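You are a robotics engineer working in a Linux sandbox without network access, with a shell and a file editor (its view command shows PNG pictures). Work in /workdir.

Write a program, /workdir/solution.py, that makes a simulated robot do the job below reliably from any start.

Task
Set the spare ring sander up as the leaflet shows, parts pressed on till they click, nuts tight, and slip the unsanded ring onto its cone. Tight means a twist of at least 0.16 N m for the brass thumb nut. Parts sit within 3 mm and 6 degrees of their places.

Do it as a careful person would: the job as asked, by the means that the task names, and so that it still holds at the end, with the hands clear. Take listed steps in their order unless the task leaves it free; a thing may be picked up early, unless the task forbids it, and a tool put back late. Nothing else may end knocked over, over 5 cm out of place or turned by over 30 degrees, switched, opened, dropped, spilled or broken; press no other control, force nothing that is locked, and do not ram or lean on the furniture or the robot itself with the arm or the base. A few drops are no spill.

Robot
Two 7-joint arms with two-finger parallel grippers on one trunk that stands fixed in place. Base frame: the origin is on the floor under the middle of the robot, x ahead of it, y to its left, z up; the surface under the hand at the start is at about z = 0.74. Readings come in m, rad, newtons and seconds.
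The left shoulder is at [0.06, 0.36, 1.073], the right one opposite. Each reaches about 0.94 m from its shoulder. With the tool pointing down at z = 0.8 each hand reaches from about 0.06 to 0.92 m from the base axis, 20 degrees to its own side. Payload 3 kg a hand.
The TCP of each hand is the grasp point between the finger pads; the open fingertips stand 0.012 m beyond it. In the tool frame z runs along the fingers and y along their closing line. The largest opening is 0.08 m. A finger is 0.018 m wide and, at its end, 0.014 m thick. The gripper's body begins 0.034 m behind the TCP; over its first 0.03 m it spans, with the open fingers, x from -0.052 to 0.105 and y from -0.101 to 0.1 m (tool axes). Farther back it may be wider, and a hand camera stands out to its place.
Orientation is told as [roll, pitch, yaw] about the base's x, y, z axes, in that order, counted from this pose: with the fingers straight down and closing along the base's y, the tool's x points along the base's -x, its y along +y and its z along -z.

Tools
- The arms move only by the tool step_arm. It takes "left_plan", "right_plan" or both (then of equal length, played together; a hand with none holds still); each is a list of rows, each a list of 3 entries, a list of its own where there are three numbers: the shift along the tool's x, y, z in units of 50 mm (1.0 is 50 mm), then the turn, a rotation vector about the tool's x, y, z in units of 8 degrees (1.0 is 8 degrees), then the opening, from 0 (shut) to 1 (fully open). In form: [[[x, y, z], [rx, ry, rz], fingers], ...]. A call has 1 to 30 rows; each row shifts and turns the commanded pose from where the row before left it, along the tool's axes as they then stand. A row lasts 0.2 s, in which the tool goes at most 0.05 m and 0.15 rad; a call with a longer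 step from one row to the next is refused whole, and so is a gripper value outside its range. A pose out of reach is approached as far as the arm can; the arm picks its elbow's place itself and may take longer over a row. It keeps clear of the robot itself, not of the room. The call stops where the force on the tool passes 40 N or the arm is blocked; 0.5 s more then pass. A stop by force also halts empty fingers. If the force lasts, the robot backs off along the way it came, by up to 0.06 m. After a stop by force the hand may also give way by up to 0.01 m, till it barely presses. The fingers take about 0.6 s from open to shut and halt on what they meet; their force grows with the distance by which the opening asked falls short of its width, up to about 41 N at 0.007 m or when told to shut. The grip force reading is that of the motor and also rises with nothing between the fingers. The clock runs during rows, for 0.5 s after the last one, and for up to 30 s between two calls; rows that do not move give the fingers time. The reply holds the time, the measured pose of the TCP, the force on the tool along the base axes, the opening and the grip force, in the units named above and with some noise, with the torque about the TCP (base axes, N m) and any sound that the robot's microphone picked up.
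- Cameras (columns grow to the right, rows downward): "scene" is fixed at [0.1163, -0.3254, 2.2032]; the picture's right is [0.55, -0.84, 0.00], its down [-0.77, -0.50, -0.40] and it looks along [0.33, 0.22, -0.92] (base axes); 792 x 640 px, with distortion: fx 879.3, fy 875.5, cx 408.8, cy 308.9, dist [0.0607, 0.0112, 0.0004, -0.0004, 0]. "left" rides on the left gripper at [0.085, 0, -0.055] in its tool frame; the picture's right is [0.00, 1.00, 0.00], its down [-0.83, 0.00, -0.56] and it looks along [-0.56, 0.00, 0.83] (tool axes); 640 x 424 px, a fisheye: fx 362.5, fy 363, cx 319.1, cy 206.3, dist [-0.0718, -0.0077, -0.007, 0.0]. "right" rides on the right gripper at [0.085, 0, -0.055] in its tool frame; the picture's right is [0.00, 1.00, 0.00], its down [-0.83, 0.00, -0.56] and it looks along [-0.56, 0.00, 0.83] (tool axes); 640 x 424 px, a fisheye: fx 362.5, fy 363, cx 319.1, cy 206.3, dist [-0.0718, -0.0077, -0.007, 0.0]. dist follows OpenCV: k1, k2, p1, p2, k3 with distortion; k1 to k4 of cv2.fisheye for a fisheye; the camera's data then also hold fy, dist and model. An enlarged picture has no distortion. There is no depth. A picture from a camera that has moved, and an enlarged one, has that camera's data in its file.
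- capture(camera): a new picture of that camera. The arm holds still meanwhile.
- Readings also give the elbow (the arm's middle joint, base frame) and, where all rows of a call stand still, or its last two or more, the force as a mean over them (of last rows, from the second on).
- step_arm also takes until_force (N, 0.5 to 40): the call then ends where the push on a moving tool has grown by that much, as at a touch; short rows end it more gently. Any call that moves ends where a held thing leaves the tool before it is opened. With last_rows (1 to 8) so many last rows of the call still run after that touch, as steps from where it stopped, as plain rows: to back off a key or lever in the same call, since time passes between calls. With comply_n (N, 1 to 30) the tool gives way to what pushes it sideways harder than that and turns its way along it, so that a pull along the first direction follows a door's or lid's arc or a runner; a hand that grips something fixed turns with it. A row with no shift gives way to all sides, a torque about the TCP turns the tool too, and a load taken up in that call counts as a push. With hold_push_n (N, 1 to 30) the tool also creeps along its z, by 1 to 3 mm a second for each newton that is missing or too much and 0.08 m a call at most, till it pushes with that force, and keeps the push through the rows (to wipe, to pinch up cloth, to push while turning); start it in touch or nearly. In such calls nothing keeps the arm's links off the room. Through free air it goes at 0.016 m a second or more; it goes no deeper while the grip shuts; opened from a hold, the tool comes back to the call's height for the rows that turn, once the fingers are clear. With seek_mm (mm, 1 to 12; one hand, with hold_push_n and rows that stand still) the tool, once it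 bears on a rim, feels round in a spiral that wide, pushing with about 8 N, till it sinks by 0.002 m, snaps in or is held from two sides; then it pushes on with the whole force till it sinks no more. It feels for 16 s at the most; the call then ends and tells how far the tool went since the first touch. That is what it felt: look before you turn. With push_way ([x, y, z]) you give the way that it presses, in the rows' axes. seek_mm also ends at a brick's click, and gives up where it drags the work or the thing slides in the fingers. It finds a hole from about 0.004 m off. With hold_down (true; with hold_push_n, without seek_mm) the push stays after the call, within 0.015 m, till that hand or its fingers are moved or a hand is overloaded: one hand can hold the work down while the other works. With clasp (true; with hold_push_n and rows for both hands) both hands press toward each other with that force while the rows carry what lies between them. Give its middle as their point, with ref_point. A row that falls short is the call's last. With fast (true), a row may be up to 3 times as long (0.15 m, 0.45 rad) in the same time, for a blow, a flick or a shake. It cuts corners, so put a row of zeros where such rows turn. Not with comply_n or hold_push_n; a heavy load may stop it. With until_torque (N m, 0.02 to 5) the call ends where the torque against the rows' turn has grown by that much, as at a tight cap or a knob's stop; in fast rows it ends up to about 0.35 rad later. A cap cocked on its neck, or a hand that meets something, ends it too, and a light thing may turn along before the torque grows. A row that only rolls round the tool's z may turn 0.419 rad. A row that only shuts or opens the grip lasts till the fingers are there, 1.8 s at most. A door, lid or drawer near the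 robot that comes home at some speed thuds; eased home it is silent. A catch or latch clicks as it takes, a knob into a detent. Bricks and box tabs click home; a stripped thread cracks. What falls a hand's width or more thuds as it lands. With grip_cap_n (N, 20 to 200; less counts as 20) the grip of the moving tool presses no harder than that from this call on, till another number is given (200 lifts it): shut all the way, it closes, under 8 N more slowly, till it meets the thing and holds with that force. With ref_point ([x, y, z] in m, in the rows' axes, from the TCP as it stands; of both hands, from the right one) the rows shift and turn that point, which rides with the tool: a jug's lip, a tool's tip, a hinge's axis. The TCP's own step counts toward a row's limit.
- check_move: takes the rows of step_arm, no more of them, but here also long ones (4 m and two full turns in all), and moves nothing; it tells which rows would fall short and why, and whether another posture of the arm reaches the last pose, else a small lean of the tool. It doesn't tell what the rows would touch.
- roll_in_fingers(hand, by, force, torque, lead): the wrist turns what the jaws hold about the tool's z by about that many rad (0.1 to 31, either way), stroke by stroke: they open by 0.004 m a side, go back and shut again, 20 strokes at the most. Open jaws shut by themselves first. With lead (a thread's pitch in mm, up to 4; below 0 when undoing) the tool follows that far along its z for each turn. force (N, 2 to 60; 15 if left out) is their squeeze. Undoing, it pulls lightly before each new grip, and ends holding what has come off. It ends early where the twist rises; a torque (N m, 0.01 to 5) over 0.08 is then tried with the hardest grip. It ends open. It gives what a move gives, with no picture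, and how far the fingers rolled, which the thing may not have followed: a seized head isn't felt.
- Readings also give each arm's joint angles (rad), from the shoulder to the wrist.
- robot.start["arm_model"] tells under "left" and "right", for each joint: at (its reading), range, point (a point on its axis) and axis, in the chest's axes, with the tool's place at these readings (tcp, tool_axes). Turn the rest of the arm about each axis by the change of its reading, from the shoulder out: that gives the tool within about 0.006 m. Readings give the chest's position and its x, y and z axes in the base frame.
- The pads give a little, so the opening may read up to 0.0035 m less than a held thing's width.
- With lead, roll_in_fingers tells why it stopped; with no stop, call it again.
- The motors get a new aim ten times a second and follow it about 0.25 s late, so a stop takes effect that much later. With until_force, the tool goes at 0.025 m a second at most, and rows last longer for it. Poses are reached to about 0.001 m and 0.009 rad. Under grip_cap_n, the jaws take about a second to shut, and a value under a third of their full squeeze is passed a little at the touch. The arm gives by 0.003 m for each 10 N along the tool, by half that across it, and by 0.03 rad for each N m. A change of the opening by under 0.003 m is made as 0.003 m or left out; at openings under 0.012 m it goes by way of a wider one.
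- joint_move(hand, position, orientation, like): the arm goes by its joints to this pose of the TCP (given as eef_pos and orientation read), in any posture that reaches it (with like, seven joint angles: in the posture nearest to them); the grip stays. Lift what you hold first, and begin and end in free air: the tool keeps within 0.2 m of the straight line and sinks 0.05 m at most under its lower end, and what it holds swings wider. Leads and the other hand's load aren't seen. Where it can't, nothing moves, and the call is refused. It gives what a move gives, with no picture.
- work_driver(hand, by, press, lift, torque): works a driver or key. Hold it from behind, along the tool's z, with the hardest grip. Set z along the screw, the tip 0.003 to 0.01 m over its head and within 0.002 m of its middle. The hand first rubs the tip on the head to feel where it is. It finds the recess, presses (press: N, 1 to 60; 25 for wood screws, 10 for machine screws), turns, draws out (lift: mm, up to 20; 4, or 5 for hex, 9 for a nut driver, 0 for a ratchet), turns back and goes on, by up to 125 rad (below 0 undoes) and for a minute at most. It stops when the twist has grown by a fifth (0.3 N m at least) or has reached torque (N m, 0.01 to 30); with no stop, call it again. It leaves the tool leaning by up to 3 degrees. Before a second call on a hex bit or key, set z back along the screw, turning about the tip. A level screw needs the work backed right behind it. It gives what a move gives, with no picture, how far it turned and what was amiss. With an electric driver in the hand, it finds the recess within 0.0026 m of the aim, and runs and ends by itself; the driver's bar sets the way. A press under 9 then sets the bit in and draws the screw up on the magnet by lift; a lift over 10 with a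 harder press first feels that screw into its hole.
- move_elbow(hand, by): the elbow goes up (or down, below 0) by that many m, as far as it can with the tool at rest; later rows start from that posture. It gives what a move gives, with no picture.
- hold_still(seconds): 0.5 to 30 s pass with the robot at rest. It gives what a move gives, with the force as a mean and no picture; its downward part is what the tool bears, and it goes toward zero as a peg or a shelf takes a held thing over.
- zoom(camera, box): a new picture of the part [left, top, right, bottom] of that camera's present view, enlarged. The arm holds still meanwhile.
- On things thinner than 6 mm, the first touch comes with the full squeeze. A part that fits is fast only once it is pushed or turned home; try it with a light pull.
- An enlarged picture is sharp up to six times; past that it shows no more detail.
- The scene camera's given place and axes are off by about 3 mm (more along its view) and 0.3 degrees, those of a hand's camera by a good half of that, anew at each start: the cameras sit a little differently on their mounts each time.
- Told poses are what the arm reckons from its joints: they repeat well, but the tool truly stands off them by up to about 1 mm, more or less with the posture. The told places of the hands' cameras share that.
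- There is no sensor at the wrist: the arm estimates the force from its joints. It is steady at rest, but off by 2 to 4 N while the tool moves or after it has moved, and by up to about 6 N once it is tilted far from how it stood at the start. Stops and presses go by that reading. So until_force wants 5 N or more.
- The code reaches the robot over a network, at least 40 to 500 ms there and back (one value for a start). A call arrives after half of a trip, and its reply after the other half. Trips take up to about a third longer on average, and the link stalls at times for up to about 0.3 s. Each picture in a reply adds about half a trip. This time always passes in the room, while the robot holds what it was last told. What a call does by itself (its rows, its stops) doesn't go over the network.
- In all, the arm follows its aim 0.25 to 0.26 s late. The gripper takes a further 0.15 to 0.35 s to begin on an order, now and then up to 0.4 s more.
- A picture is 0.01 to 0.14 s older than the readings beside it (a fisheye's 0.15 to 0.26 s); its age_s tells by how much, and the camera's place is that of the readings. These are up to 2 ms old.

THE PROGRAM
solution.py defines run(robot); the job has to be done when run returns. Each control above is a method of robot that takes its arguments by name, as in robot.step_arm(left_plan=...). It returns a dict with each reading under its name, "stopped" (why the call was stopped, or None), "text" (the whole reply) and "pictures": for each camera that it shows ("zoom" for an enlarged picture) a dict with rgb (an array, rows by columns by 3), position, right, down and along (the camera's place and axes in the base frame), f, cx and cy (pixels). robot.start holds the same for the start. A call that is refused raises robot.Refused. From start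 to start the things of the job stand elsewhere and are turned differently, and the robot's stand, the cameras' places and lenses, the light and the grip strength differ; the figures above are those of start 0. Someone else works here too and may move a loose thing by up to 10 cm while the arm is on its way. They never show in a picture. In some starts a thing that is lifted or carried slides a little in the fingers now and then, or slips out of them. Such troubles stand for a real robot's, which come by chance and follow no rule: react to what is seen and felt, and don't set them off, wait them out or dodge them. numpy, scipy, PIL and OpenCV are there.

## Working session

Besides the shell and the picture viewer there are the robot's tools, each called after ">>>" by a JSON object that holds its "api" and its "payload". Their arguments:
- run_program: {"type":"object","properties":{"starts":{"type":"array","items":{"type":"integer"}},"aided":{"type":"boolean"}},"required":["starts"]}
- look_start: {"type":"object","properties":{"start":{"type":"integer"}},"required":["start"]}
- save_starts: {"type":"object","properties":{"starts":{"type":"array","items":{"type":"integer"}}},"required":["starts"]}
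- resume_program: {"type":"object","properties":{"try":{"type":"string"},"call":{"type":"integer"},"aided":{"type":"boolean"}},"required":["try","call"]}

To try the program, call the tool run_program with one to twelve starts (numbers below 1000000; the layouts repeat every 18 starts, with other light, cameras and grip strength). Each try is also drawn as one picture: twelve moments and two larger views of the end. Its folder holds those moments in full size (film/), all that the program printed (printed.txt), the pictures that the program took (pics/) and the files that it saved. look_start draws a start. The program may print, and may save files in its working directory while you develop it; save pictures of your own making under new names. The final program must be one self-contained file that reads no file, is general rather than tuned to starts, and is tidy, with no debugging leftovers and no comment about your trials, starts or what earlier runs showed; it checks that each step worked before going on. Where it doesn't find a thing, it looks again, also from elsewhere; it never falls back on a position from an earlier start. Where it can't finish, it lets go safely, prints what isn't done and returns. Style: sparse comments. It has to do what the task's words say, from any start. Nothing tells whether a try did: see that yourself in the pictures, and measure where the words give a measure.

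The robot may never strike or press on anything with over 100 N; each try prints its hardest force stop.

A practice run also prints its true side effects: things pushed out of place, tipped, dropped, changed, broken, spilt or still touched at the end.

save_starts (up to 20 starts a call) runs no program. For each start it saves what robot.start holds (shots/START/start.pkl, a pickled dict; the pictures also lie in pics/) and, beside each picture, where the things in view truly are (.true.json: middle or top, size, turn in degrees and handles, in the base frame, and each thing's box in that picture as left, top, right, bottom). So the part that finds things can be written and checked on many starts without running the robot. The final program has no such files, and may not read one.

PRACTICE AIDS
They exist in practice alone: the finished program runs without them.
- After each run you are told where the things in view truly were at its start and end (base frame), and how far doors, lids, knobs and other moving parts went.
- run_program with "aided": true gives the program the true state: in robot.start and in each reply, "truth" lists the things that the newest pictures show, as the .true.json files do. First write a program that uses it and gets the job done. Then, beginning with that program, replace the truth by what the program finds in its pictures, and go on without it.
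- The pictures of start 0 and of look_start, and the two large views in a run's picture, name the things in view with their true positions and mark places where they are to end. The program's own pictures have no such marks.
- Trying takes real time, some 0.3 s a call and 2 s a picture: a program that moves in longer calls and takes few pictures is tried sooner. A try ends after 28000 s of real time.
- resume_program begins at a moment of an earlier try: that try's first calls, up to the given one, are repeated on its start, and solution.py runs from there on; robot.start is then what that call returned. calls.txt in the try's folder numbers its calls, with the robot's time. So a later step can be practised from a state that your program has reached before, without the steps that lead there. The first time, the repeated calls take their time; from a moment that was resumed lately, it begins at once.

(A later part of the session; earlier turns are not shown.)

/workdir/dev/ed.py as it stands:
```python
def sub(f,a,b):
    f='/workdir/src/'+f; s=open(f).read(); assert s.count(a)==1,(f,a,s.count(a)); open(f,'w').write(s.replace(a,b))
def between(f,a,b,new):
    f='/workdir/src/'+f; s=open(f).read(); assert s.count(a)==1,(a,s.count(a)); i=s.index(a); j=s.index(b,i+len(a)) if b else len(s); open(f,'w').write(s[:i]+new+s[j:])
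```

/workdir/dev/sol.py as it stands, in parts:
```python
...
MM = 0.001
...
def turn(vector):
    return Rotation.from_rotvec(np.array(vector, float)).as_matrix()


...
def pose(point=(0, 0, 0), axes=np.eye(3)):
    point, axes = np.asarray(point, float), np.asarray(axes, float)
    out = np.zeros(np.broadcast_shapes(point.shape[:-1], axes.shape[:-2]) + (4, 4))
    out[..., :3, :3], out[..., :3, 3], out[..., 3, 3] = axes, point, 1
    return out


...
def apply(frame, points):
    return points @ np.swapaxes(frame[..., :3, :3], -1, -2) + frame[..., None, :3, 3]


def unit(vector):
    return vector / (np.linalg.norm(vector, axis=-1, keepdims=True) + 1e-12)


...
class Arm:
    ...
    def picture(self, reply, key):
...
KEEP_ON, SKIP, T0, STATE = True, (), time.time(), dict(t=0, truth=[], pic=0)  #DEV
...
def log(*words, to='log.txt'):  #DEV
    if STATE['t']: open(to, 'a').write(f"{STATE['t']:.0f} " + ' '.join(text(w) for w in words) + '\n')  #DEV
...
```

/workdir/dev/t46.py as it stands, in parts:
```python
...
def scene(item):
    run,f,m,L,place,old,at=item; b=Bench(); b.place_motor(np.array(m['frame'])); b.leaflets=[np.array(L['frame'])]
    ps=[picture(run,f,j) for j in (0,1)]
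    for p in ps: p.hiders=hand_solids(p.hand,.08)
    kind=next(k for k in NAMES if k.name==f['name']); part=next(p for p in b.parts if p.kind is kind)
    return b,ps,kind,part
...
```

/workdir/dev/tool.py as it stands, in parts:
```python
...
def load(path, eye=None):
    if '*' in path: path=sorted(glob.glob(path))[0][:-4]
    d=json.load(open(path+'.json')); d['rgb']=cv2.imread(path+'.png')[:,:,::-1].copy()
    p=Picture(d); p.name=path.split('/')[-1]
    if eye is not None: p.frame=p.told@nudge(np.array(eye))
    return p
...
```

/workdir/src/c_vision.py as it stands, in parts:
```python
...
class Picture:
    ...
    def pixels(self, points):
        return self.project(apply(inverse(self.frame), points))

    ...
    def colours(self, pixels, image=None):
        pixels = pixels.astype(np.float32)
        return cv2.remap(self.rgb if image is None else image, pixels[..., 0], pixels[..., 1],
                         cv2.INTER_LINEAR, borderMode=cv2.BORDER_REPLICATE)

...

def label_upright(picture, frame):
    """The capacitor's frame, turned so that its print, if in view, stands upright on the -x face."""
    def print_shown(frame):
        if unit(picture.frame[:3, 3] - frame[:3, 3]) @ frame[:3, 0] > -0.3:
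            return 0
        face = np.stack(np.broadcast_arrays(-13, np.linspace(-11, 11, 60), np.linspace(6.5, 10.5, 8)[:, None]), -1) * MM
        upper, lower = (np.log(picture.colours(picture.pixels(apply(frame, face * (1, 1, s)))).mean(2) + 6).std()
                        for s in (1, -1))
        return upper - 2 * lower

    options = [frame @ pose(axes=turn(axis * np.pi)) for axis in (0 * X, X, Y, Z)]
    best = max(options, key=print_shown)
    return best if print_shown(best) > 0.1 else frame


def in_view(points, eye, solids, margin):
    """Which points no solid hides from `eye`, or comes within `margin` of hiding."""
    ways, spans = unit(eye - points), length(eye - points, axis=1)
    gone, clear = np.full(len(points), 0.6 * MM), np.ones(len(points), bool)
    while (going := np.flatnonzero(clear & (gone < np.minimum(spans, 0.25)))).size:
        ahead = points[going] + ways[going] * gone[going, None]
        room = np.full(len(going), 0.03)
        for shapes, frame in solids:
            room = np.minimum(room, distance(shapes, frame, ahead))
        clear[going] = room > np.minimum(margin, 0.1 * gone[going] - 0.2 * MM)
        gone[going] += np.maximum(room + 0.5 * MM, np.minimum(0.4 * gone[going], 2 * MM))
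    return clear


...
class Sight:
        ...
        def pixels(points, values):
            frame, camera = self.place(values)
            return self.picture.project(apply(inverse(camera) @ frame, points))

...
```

View /tmp/m.png

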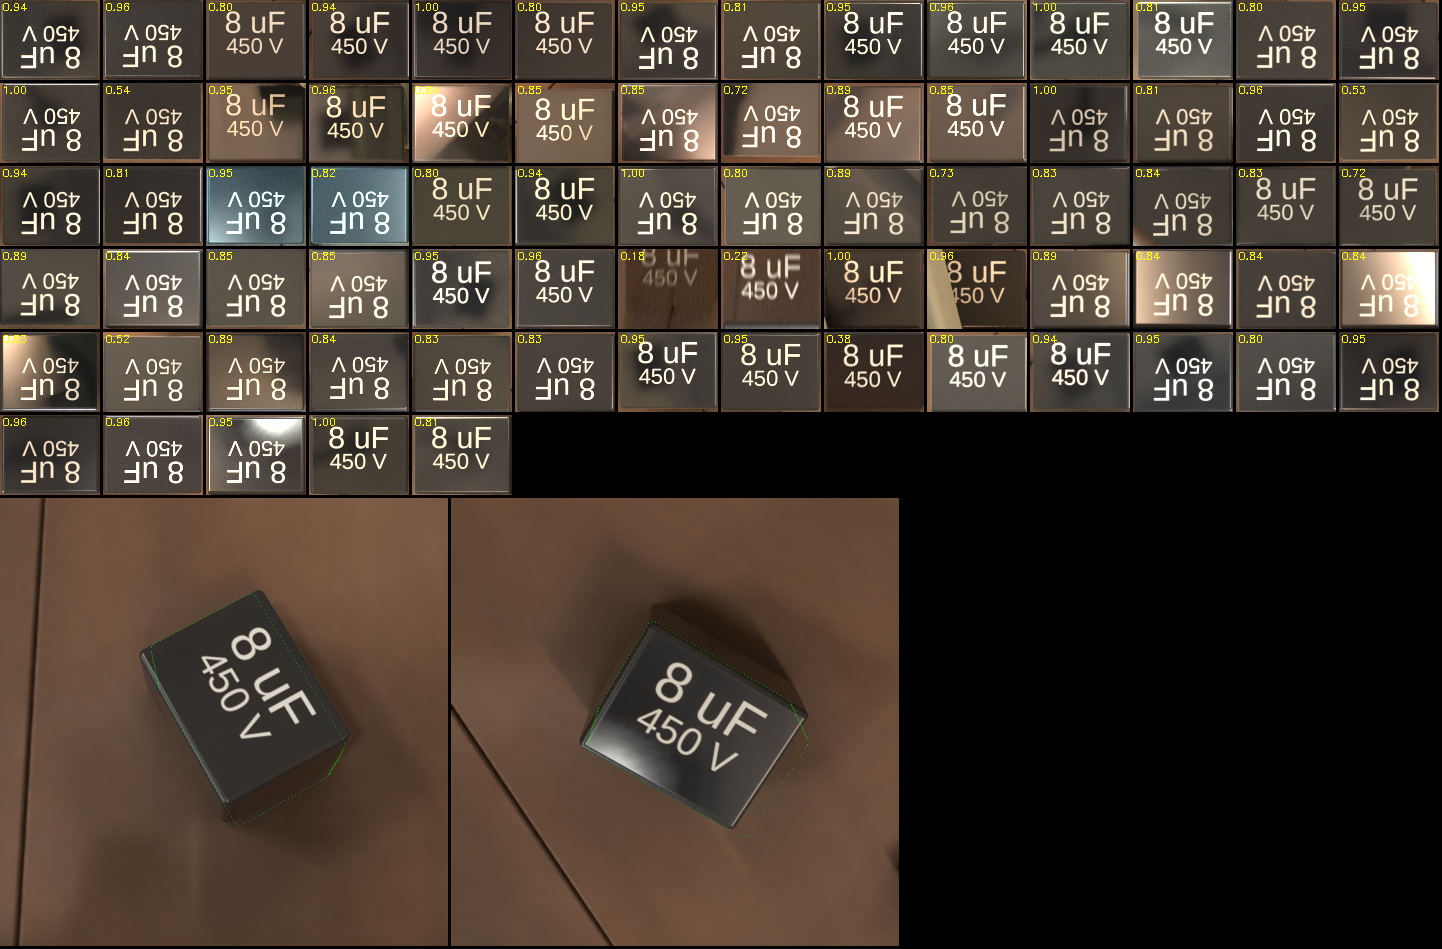

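```bash
cd /workdir/dev; export OMP_NUM_THREADS=1 OPENBLAS_NUM_THREADS=1; python - <<'E'
from ed import *
between('c_vision.py',"def label_upright(","def in_view(",'''def label_upright(pictures, frame):
    """The capacitor's frame, turned so that its print stands upright on the -x face; None if no print shows."""
    label = np.zeros((50, 68), np.float32)
    for words, rows in (('8 uF', np.s_[3:23]), ('450 V', np.s_[32:47])):
        drawn = cv2.putText(np.zeros((80, 300), np.uint8), words, (5, 70), cv2.FONT_HERSHEY_SIMPLEX, 2, 255, 5)
        left, top, width, height = cv2.boundingRect(drawn)
        label[rows, 4:64] = cv2.resize(drawn[top:top + height, left:left + width], label[rows, 4:64].shape[::-1],
                                       interpolation=cv2.INTER_AREA)
    face = np.stack(np.broadcast_arrays(-13, np.arange(17, -17, -0.4), np.arange(18, -12, -0.4)[:, None]), -1) * MM

    def strokes(image):
        return cv2.GaussianBlur(image, (0, 0), 1.2) - cv2.GaussianBlur(image, (0, 0), 5)

    def match(picture, frame):
        if unit(picture.frame[:3, 3] - frame[:3, 3] + 13 * MM * frame[:3, 0]) @ frame[:3, 0] > -0.12:
            return 0
        image = picture.colours(picture.pixels(apply(frame, face))).mean(2)
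        return cv2.matchTemplate(strokes(image), strokes(label), cv2.TM_CCOEFF_NORMED).max()

    options = [frame @ pose(axes=turn(axis * np.pi)) for axis in (0 * X, X, Y, Z)]
    scores = [max(match(picture, option) for picture in pictures) for option in options]
    log('label', scores); STATE['label'] = scores  #DEV
    return options[np.argmax(scores)] if max(scores) > 0.5 else None


''')
E
cat > t49.py <<'E'
from t46 import *
items,out=pickle.load(open('/tmp/id_cap.pkl','rb')); res=[]
for it,o in zip(items,out):
    b,ps,kind,part=scene(it)
    for p in ps:
        label_upright([p],o[5]); s=sorted(STATE['label'])[::-1]; res.append(f"{s[0]:.2f}/{s[1]:.2f}"+('x' if o[3]<.7 else ''))
print(' '.join(sorted(res)))
E
python t49.py
```

```text
0.00/0.00 0.00/0.00 0.00/0.00 0.00/0.00 0.00/0.00 0.00/0.00x 0.00/0.00x 0.00/0.00x 0.00/0.00x 0.00/0.00x 0.00/0.00x 0.00/0.00x 0.00/0.00x 0.00/0.00x 0.00/0.00x 0.00/0.00x 0.00/0.00x 0.13/0.09x 0.14/0.08x 0.14/0.09x 0.16/0.07x 0.16/0.12x 0.17/0.12x 0.20/0.10x 0.21/0.16x 0.22/0.16x 0.23/0.18x 0.25/0.15x 0.25/0.17x 0.25/0.22 0.44/0.18 0.47/0.18 0.47/0.19 0.47/0.24 0.47/0.24 0.47/0.24 0.47/0.25 0.48/0.20 0.48/0.24 0.48/0.25 0.49/0.17 0.49/0.18 0.49/0.20 0.49/0.21 0.49/0.21 0.49/0.22 0.49/0.22 0.49/0.22 0.49/0.23 0.49/0.23 0.49/0.23 0.49/0.23 0.49/0.23 0.49/0.24 0.49/0.24 0.49/0.24 0.49/0.24 0.50/0.20 0.50/0.21 0.50/0.22 0.50/0.22 0.50/0.22 0.50/0.22 0.50/0.23 0.50/0.23 0.50/0.23 0.50/0.23 0.50/0.23 0.50/0.23 0.50/0.23 0.50/0.23 0.50/0.23 0.50/0.23 0.50/0.24 0.50/0.24 0.50/0.24 0.50/0.24 0.50/0.25 0.50/0.25 0.51/0.19 0.51/0.22 0.51/0.22 0.51/0.22 0.51/0.22 0.51/0.23 0.51/0.23 0.51/0.23 0.51/0.23 0.51/0.23 0.51/0.24 0.51/0.24 0.52/0.18 0.52/0.18 0.52/0.21 0.52/0.22 0.52/0.22 0.52/0.22 0.52/0.23 0.52/0.23 0.52/0.23 0.53/0.19 0.53/0.20 0.53/0.24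 0.56/0.18
```

```bash
cd /workdir; wc -l src/*; cat src/f_job.py
```

```text
  209 src/a_core.py
  203 src/b_models.py
  304 src/c_vision.py
  221 src/d_arm.py
  359 src/e_plan.py
  465 src/f_job.py
   41 src/z_dev.py
 1802 total


# ---------------------------------------------------------------- the job

# Places to look at more closely, in the motor's frame.
STATIONS = [(0.1, 0.15), (0.1, 0.4), (-0.1, 0.4), (-0.3, 0.25), (-0.3, -0.05), (-0.3, -0.35), (-0.05, -0.5),
            (-0.05, -0.22), (0.16, -0.05), (-0.08, 0.15)]
# Shares of a thing's edges that a picture has to show.
FAINT, FAIR, CLEAR = 0.4, 0.55, 0.66


class Job:
    def __init__(self, robot):
        self.robot, self.bench = robot, Bench()
        self.arms = [Arm(robot, 'right'), Arm(robot, 'left')]  # the one at work comes first
        self.overview, self.sites = [], []

    def park(self, arm):
        arm.move(self.bench.route(arm, pose((0.33, 0.56 * arm.side, 1.12), DOWN)))

    def go(self, arm, goal):
        """Takes the hand to `goal`, the other arm being parked; a wound arm is straightened first."""
        for _ in range(2):
            if arm is not self.arms[0] or arm.wound:
                self.park(self.arms[0])
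                self.arms.sort(key=lambda each: each is not arm)
                arm.straighten()
            arm.move(self.bench.route(arm, goal), rest=1)
            if not arm.wound:
                break

    def view(self, points, arms=None, **options):
        """Brings a camera to where it sees the points well; gives its arm."""
        views = [(*self.bench.viewpoint(arm, points, **options), arm) for arm in arms or self.arms]
        _, hand, arm = min(views, key=lambda each: each[0] + (each[2] is not self.arms[0]))
        if hand is None:
            raise NoWay('there is no place to see it from')
        arm.gap = arm.gap if arm.load else FULL_GAP
        self.go(arm, hand)
        return arm

    # ------------------------------------------------------------ finding

    def survey(self):
        bench, (right, left) = self.bench, self.arms
        for x in (0.58, 0.5, 0.42):
            for arm, y in ((left, 0.36), (left, 0.03), (right, -0.36)):
                self.go(arm, pose((x, y, 1.22), leaning(0, 25 * DEG)) @ pose(-CAMERA[:3, 3]))
                if arm.eye is CAMERA:
                    arm.calibrate()
                self.overview.append(arm.capture())
            if self.find_motor():
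                break
        else:
            raise Trouble('the sander was not found')
        self.find_leaflet()
        site = self.site(self.arms[0] if bench.motor[1, 3] < 0.03 else left, TOP, None)
        bench.place_motor(pose(np.r_[site[:2, 3], bench.level], site[:3, :3]))

    def find_motor(self):
        views = [(picture, picture.likeness(GREEN), picture.uncovered([])) for picture in self.overview]
        places = spot(views, np.array((0.065, 0.085)), (0.45, -0.5, 0.85), (0.95, 0.5, 0.85), [0], 5 * MM)
        for (_, place, _), yaw in itertools.product(places[:2], (0, 10, -10, 22, -22, 35, -35)):
            frame = pose((*place[:2], self.bench.level), turn(Z * yaw * DEG))
            frame, _ = locate(self.overview, MOTOR, frame, (15, 15, 1, 0, 0, 4), step=4 * MM)
            frame, share = locate(self.overview, MOTOR, frame, (4, 4, 1, 0, 0, 1.5), step=3 * MM)
            if share > 0.45:
                self.bench.place_motor(frame)
                return True
        return False

    def find_leaflet(self):
        bench = self.bench
        solids, middle = bench.solids(fixed=MOTOR), bench.motor[:3, 3]
        views = [(picture, picture.likeness(WHITE), picture.uncovered(solids)) for picture in self.overview]
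        for _, place, yaw in spot(views, np.array((0.012, 0.21)), middle + (0.03, -0.7, 0), middle + (0.2, 0.2, 0),
                                  np.arange(-12, 13, 3) * DEG)[:1]:
            frames = [pose(place - 12 * MM * X, turn(Z * yaw)) @ pose(Y * along) for along in np.arange(-3, 4) * 0.035]
            for sigma in ((6, 25, 0, 0, 0, 2), (3, 8, 0, 0, 0, 1)):
                fits = [locate(self.overview, LEAFLET_RIM, frame, sigma, hiders=solids, step=8 * MM) for frame in frames]
                frames = [frame for frame, _ in sorted(fits, key=lambda each: -each[1])[:3]]
            bench.leaflets.append(frames[0])

    def site(self, arm, shapes, axes):
        """The motor's frame as this arm finds it from those shapes, with its hand turned much as in `axes`."""
        bench = self.bench
        for known, known_axes, frame in self.sites:
            if known == (arm, shapes) and length(turn_of(known_axes.T @ axes)) < 35 * DEG:
                return frame
        points = apply(bench.motor, skin([shape for shape in shapes if shape is not HUBS], 6 * MM))
        rest = [shape for shape in MOTOR if shape not in shapes]
        pictures, eye = [], None
        for _ in range(2):
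            try:
                self.view(points, [arm], axes=axes, unlike=eye)
            except NoWay:
                self.view(points, [arm], unlike=eye)
            pictures.append(arm.zoom(points, 12 * MM))
            eye = pictures[-1].frame[:3, 3]
        frame, share = locate(pictures, shapes, bench.motor, (2.5, 2.5, 1.5, 0, 0, 0.3),
                              hiders=bench.solids(fixed=rest), step=MM)
        frame = frame if share > FAINT else bench.motor
        if axes is not None:
            self.sites.append(((arm, shapes), axes, frame))
        return frame

    def candidates(self, part):
        """Places where the overview shows the part's colour, as (score, place), those near its last place first."""
        kind, bench = part.kind, self.bench
        solids, middle = bench.solids(part, MOTOR), bench.motor[:3, 3]
        views = [(picture, picture.likeness(kind.colour), picture.uncovered(solids)) for picture in self.overview]
        found = [] if part.hint is None else [(0.26, part.hint)]
        for rest in kind.rests:
            points = apply(kind.standing(rest, 0 * Z), kind.points)
            height = 0.7 * points[:, 2].max()
            found += [each[:2] for each in spot(views, np.abs(points[:, :2]).max(0), middle + (-0.45, -0.62, height),
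                                                middle + (0.26, 0.52, height), np.arange(0, 180, 15) * DEG)]
        return sorted(found, key=lambda each: (part.hint is not None and 2 * min(0.2, length((each[1] - part.hint)[:2]))) - each[0])

    def identify(self, part, place, arms=None):
        """Looks closely for the part round a place, from two sides; gives the share of its edges seen and its frame."""
        kind, bench = part.kind, self.bench
        around = patch(place, bench.level + 0.015, max(kind.size, 0.02))
        pictures, eye = [], None
        for _ in range(2):
            arms = [self.view(around, arms, but=part, span=max(0.2, 0.08 + kind.size), unlike=eye)]
            pictures.append(arms[0].zoom(around, 22 * MM))
            eye = pictures[-1].frame[:3, 3]
        share, frame = recognise(pictures, kind, np.r_[place[:2], bench.level], bench.solids(part, MOTOR))
        for picture in pictures if kind is CAPACITOR else ():
            frame = label_upright(picture, frame)
        log('identify', place / MM, 'share', share, frame[:3, 3] / MM, 'up', frame[2, :3])  #DEV
        return share * bench.open_ground(frame[:3, 3]), frame

    def sightings(self, part, arms):
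        """Looks round the bench, from the part's last place outward; yields (share, frame) for each likely spot."""
        bench, tried = self.bench, []
        stations = [bench.motor @ (*station, 0, 1) for station in STATIONS]
        if part.hint is not None:
            stations = [part.hint, *sorted(stations, key=lambda each: length(each[:2] - part.hint[:2]))]
        looks = [(None, 0.25)] * bool(self.overview) + [(station, 0.25) for station in stations] + [(None, 0)] * 3
        for station, least in looks:
            if station is not None:
                points = patch(station, bench.level + 0.01, 0.06)
                with suppress(NoWay):
                    self.overview.append(self.view(points, arms, but=part, span=0.3).capture())
            fresh = (place for score, place in self.candidates(part) if score > least and bench.open_ground(place)
                     and all(length((place - each)[:2]) > 0.025 for each in tried))
            for place in itertools.islice(fresh, 2):
                tried.append(place)
                with suppress(NoWay):
                    yield self.identify(part, place, arms)

    def find(self, part, arms=None):
        log('== find', part.kind.name)  #DEV
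        best = FAINT + 0.08, None
        if part.hint is not None:
            self.overview = []
        for count, sighting in enumerate(self.sightings(part, arms)):
            best = max(best, sighting, key=lambda each: each[0])
            if best[0] > max(FAIR, CLEAR - 0.025 * count):
                break
        part.share, part.frame = best
        if part.frame is None:
            self.overview = []
            raise Trouble(f'the {part.kind.name} was not found')

    def lose(self, part, why):
        part.hint, part.frame, part.placed = part.frame[:3, 3], None, False
        raise Trouble(why)

    # ------------------------------------------------------------ handling

    def take(self, part, move):
        """Grips and lifts the part; gives False if it lies too differently for this move."""
        arm, kind = move.arm, part.kind
        arm.gap = move.width + SPARE
        self.go(arm, move.source[-1])
        picture = arm.zoom(part.points(), 10 * MM)
        frame, share = locate([picture], kind.shapes, part.frame, (3, 3, 0.5, 0, 0, 3), hiders=self.bench.solids(part))
        if share < min(FAIR, part.share - 0.15):
            self.lose(part, 'it is not where it was')
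        frame = label_upright(picture, frame) if kind is CAPACITOR else frame
        shift, angle = apart(frame, part.frame)
        grip, above, hover = frame @ inverse(part.frame) @ move.source
        part.frame = frame
        if shift > 5 * MM or angle > 6 * DEG:
            return False
        arm.move([above], 0.03, rest=1)
        trouble = 'the fingers met something' if arm.approach(grip, 10, 3 * MM) > 1.5 * MM else None
        if not trouble:
            for cap in (20, kind.squeeze):
                arm.set_gap(0, grip_cap_n=cap)
            log('gripped', arm.opening / MM, 'for', move.width / MM)  #DEV
            if -3.5 * MM < arm.opening - move.width < 1.5 * MM:
                arm.load, arm.width, arm.grip, part.frame = part, move.width, move.grip, None
            else:
                trouble = 'the fingers did not close on it'
                arm.set_gap(move.width + SPARE)
        arm.move([above, hover], 0.02)
        if trouble:
            self.lose(part, trouble)
        return True

    def check_grip(self, arm):
        """Measures how the load sits in the fingers."""
        kind, frame = arm.load.kind, arm.pose @ inverse(arm.grip)
        picture = arm.zoom(apply(frame, kind.points))
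        picture.hiders.pop()
        best = FAINT, frame
        for wide in (1, 3):
            if best[0] < CLEAR:
                found, share = locate([picture], kind.shapes, frame, (1.5 * wide, 0.3, 1.5 * wide, 1, 3 * wide, 1),
                                      picture.hand @ pose(Z * 6 * MM), self.bench.solids(), MM)
                best = max(best, (share - 0.03 * (wide - 1), found), key=lambda each: each[0])
        arm.grip = inverse(best[1]) @ picture.hand

    def let_go(self, arm, move):
        part, arm.load = arm.load, None
        part.frame = arm.pose @ inverse(arm.grip)
        arm.set_gap(arm.width + SPARE)
        arm.move(shifted(arm.aim, (move.target[1:] - move.target[0])[:, :3, 3]), 0.02, rest=1)

    def set_down(self, arm, move):
        part = arm.load
        self.go(arm, move.target[-1])
        self.check_grip(arm)
        arm.move([shifted(move.frame @ arm.grip, Z * 10 * MM)], 0.03, rest=1)
        arm.approach(shifted(move.frame @ arm.grip, -Z * 0.7 * MM), 6)
        self.let_go(arm, move)
        part.frame = part.kind.lying(part.frame, self.bench.level)

    def put_away(self, arm):
        """Lays down whatever the hand holds; long parts go back into the rack."""
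        part, kind, bench = arm.load, arm.load.kind, self.bench
        self.check_grip(arm)
        if kind in (TAPER, CONE):
            put = Choices(bench, arm, part, bench.motor @ part.seat.pocket @ kind.twins, held=True)
            if move := pair_up(put, put):
                self.set_down(arm, move)
                part.frame = move.frame
                return
        spots = bench.free_spots(part, [arm.pose[:3, 3]])
        for lift, rest, place in itertools.product((0, 3 * MM, 7 * MM), kind.rests, spots):
            frames, costs = kind.set_down(rest, place + Z * lift)
            put = Choices(bench, arm, part, frames, extra=costs[:, None], held=True)
            if move := pair_up(put, put):
                self.set_down(arm, move)
                return
        raise Trouble('there is no place to lay it down')

    def insert(self, arm, move, site):
        part, seat, clicks = arm.load, arm.load.seat, arm.clicks
        frame, way = site @ inverse(self.bench.motor) @ move.frame, site[:3, :3] @ seat.way
        ready, enough = way * (seat.depth + 14 * MM), seat.detent + 3.5 * MM

        def short():
            return (arm.pose - frame @ arm.grip)[:3, 3] @ way

        self.go(arm, shifted(frame @ arm.grip, ready + site[:3, :3] @ seat.aside))
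        for _ in range(3):
            self.check_grip(arm)
            home = frame @ arm.grip
            arm.move(shifted(home, np.array([ready, way * (seat.depth + 4 * MM)])), 0.01, rest=1)
            entered = arm.approach(shifted(home, way * max(seat.depth - 5 * MM, -MM)), 8, MM) < 2.5 * MM
            for attempt in range(3):
                if (entered or attempt) and short() > 0 and arm.clicks == clicks:
                    arm.approach(shifted(arm.aim, -way * (short() + 1.5 * MM)), 10, 2.5 * MM)
                past_rim = attempt or short() < seat.depth - 3 * MM
                if attempt == 2 or arm.clicks > clicks or (past_rim and short() < enough):
                    break
                arm.feel(-way)
                log('felt', short() / MM, (arm.pose - home)[:3, 3] / MM)  #DEV
            self.check_grip(arm)
            if short() < enough or arm.clicks > clicks:
                break
            arm.move([shifted(arm.aim, ready - way * short())], 4 * MM, rest=1)
        else:
            self.sites = []
            raise Trouble('it does not go on')
        log('in', short() / MM, 'clicks', arm.clicks - clicks)  #DEV
        if seat.detent and arm.clicks == clicks and part.kind is not CONE:
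            arm.push(-way, 23, seat.detent + 4 * MM)
        part.site, part.presses, part.placed, part.fast = site, 0, True, arm.clicks > clicks
        self.let_go(arm, move)
        slid = seat.detent * (not part.fast) - (part.frame - frame)[:3, 3] @ way
        part.frame = shifted(part.frame, way * max(0, slid))

    def carry(self, part):
        move = plan(self.bench, self.arms, part)
        if not move:
            return self.rake(part)
        arm = move.arm
        log('== carry', part.kind.name, arm.name, describe(move.source[0]), '>', describe(move.target[0]), move.seated, move.cost)  #DEV
        try:
            site = move.seated and self.site(arm, part.seat.site, move.target[0, :3, :3])
            if self.take(part, move):
                self.insert(arm, move, site) if move.seated else self.set_down(arm, move)
        except Trouble:
            part.failures += [(arm, move.source[0]), (arm, move.target[0])]
            raise

    def rake(self, part):
        """Draws a part that no hand can get at into the open, with the steel taper."""
        bench = self.bench
        taper = next(each for each in bench.parts if each.kind is TAPER)
        move = not (taper.placed or taper is part) and rake_grip(bench, self.arms, taper, part)
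        if not move:
            raise Trouble('the hand cannot get at it')
        arm = move.arm
        log('== rake', part.kind.name, arm.name, describe(move.source[0]))  #DEV
        if not self.take(taper, move):
            return
        for _ in range(6):
            self.check_grip(arm)
            gain, stroke = rake_stroke(bench, arm, arm.grip, part)
            if not gain:
                break
            shift, above, start, end = stroke
            log('stroke', describe(start), (part.frame - bench.motor)[:2, 3] / MM, shift[:2] / MM)  #DEV
            self.go(arm, above)
            if arm.approach(start, 5, 4 * MM) < 3 * MM:
                arm.follow([end], 4 * MM, rest=1, until_force=8)
            part.hint, part.frame = part.frame[:3, 3] + shift, None
            back = shifted(arm.aim, -unit(shift) * 6 * MM)
            arm.move([back, shifted(back, (above - start)[:3, 3])], 0.01, rest=1)
            self.find(part, [arm])
            if plan(bench, self.arms, part):
                break
        self.put_away(arm)

    # ------------------------------------------------------------ making fast

    def proud(self, part):
        """How far the part stands out of its seat."""
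        arm, seat, best = self.arms[0], part.seat, (FAINT, None)
        for look in range(3):
            if best[0] > FAIR:
                break
            if look:
                arm = self.view(part.points(), but=part, unlike=(arm.pose @ CAMERA)[:3, 3])
            frame, share = locate([arm.zoom(part.points())], part.kind.shapes, part.frame, (0.7, 0.7, 2.5, 1, 1, 1),
                                  part.frame, self.bench.solids(part), MM)
            best = max(best, (share, frame), key=lambda each: each[0])
        if best[1] is None:
            self.lose(part, 'it is not on its seat')
        part.frame = best[1]
        return (inverse(part.site) @ part.frame - seat.frame)[:3, 3] @ seat.way

    def press(self, part):
        """Presses on the part's back with the fingers until it clicks or, if it has no click, stops."""
        seat, bench = part.seat, self.bench
        way, gap = bench.motor[:3, :3] @ seat.way, seat.fork * MM
        back = part.frame[:3, 3] + way * part.kind.points[:, 2].max()
        corners = np.array([(x, 7 * MM * (part.kind in (TAPER, CONE)), z) for x in (-9 * MM, 9 * MM) for z in (-2 * MM, 12 * MM)])
        hands = []
        for lean in sorted(itertools.product((0, 7, -7, 15, -15, 28, -28), repeat=2), key=length):
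            for yaw in range(0, 360, 90):
                axes = bench.motor[:3, :3] @ turn(np.r_[lean, 0] * DEG) @ leaning(yaw * DEG, 0)
                ahead = corners @ axes.T @ -way
                if abs(axes[:, 1] @ way) < 0.08:
                    hands.append(pose(back - axes @ corners[ahead > ahead.max() - MM].mean(0), axes))
        off = across(back - (bench.motor @ seat.frame)[:3, 3], way)
        arm, (touch, ready) = bench.stance(self.arms, hands, gap, part, -way * 12 * MM, off)
        log('== press', arm.name, describe(touch))  #DEV
        arm.gap, clicks = gap, arm.clicks
        self.go(arm, ready)
        arm.move([shifted(touch, way * 4 * MM)], 0.01)
        arm.approach(shifted(touch, -way * 5 * MM), 6 if seat.detent else 9, MM)
        if seat.detent and arm.clicks == clicks:
            sag = across(back - (part.site @ seat.frame)[:3, 3], way) * (part.kind in (TAPER, CONE))
            arm.push(-way, 35, seat.detent + 12 * MM, -sag)
        part.presses, part.fast = part.presses + 1, part.fast or arm.clicks > clicks
        arm.move([ready, shifted(ready, Z * 0.04)], 0.01, rest=1)

    def tighten(self, part):
        """Runs the nut down its stud until it is tight."""
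        bench = self.bench
        middle = np.r_[part.frame[:2, 3], bench.level + 222 * MM]
        for lean, arm in itertools.product(range(0, 14, 2), self.arms):
            out = unit((middle - arm.shoulder) * (1, 1, 0))
            hand = pose(middle, turn(np.cross(out, Z) * lean * DEG) @ leaning(np.arctan2(out[1], out[0]) - arm.side * 45 * DEG, 0))
            if posture(arm.side, shifted(hand, Z * 0.025))[2] > 0.25:
                break
        else:
            raise Trouble('the hand cannot get at it')
        log('== tighten', arm.name, lean)  #DEV
        arm.gap = 24 * MM + SPARE
        self.go(arm, shifted(hand, Z * 0.025))
        for _ in range(5):
            arm.approach(hand, 8, 4 * MM)
            stopped = arm.read(self.robot.roll_in_fingers(hand=arm.name, by=16, torque=0.3, lead=1))
            arm.aim = arm.pose
            log('rolled', stopped, (arm.pose - hand)[:3, 3] / MM)  #DEV
            arm.set_gap(24 * MM + SPARE)
            if stopped:
                part.fast = 'torque' in stopped
                break
        arm.move([shifted(arm.aim, Z * 0.025)], 0.01, rest=1)
        part.frame[2, 3] = bench.level + 214 * MM

    def secure(self, part):
        """Checks the part on its seat and makes it fast; gives whether it is done."""
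        seat, proud = part.seat, self.proud(part)
        log('proud', proud / MM, 'fast', part.fast)  #DEV
        if part.kind is NUT and 'tighten' in SKIP: return True  #DEV
        if part.kind is NUT:
            if part.fast and proud < -4 * MM:
                return True
            self.tighten(part)
        elif proud < 4 * MM and (part.fast or seat.fork is None):
            return True
        elif proud < 2.5 * MM + part.presses * 0.5 * MM and (not seat.detent or part.presses > 2 and proud < MM):
            return True
        elif seat.fork is None or (part.kind is CAPACITOR and proud > (4 if part.presses else 7.5) * MM):
            part.placed, self.sites = False, []
        else:
            self.press(part)
        return False

    def mount(self, part):
        for _ in range(20):
            try:
                if self.arms[0].load:
                    self.put_away(self.arms[0])
                for lost in sorted(self.bench.parts, key=lambda each: each.kind is not PAN):
                    if lost.frame is None:
                        self.find(lost)
                if not part.placed:
                    self.carry(part)
                if part.placed and self.secure(part):
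                    part.done, part.frame = True, self.bench.motor @ part.seat.frame
                    return
            except Trouble as trouble:
                log('TROUBLE', part.kind.name, trouble); dump(self)  #DEV
                if hopeless(part, trouble): break  #DEV
                print(f'{part.kind.name}: {trouble}')
            except Exception:  #DEV
                log('CRASH', traceback.format_exc()); print('CRASH')  #DEV
                if hopeless(part, ''): break  #DEV
        if not KEEP_ON:  #DEV
            raise Trouble(f'the {part.kind.name} could not be fitted')

    def finish(self):
        for arm in self.arms:
            if arm.load:
                self.put_away(arm)
            self.park(arm)


def run(robot):
    job = Job(robot)
    try:
        job.survey()
        for part in job.bench.parts:
            if skipped(part): continue  #DEV
            job.mount(part)
    except (Trouble, robot.Refused) as trouble:
        print('Stopped:', trouble)
    try:
        job.finish()
    except (Trouble, robot.Refused) as trouble:
        print('Could not clear the hands:', trouble)
    left = [part.kind.name for part in job.bench.parts if not part.done]
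    print('Not done: ' + ', '.join(left) if left else 'The sander is set up and the ring is on its cone.')
```

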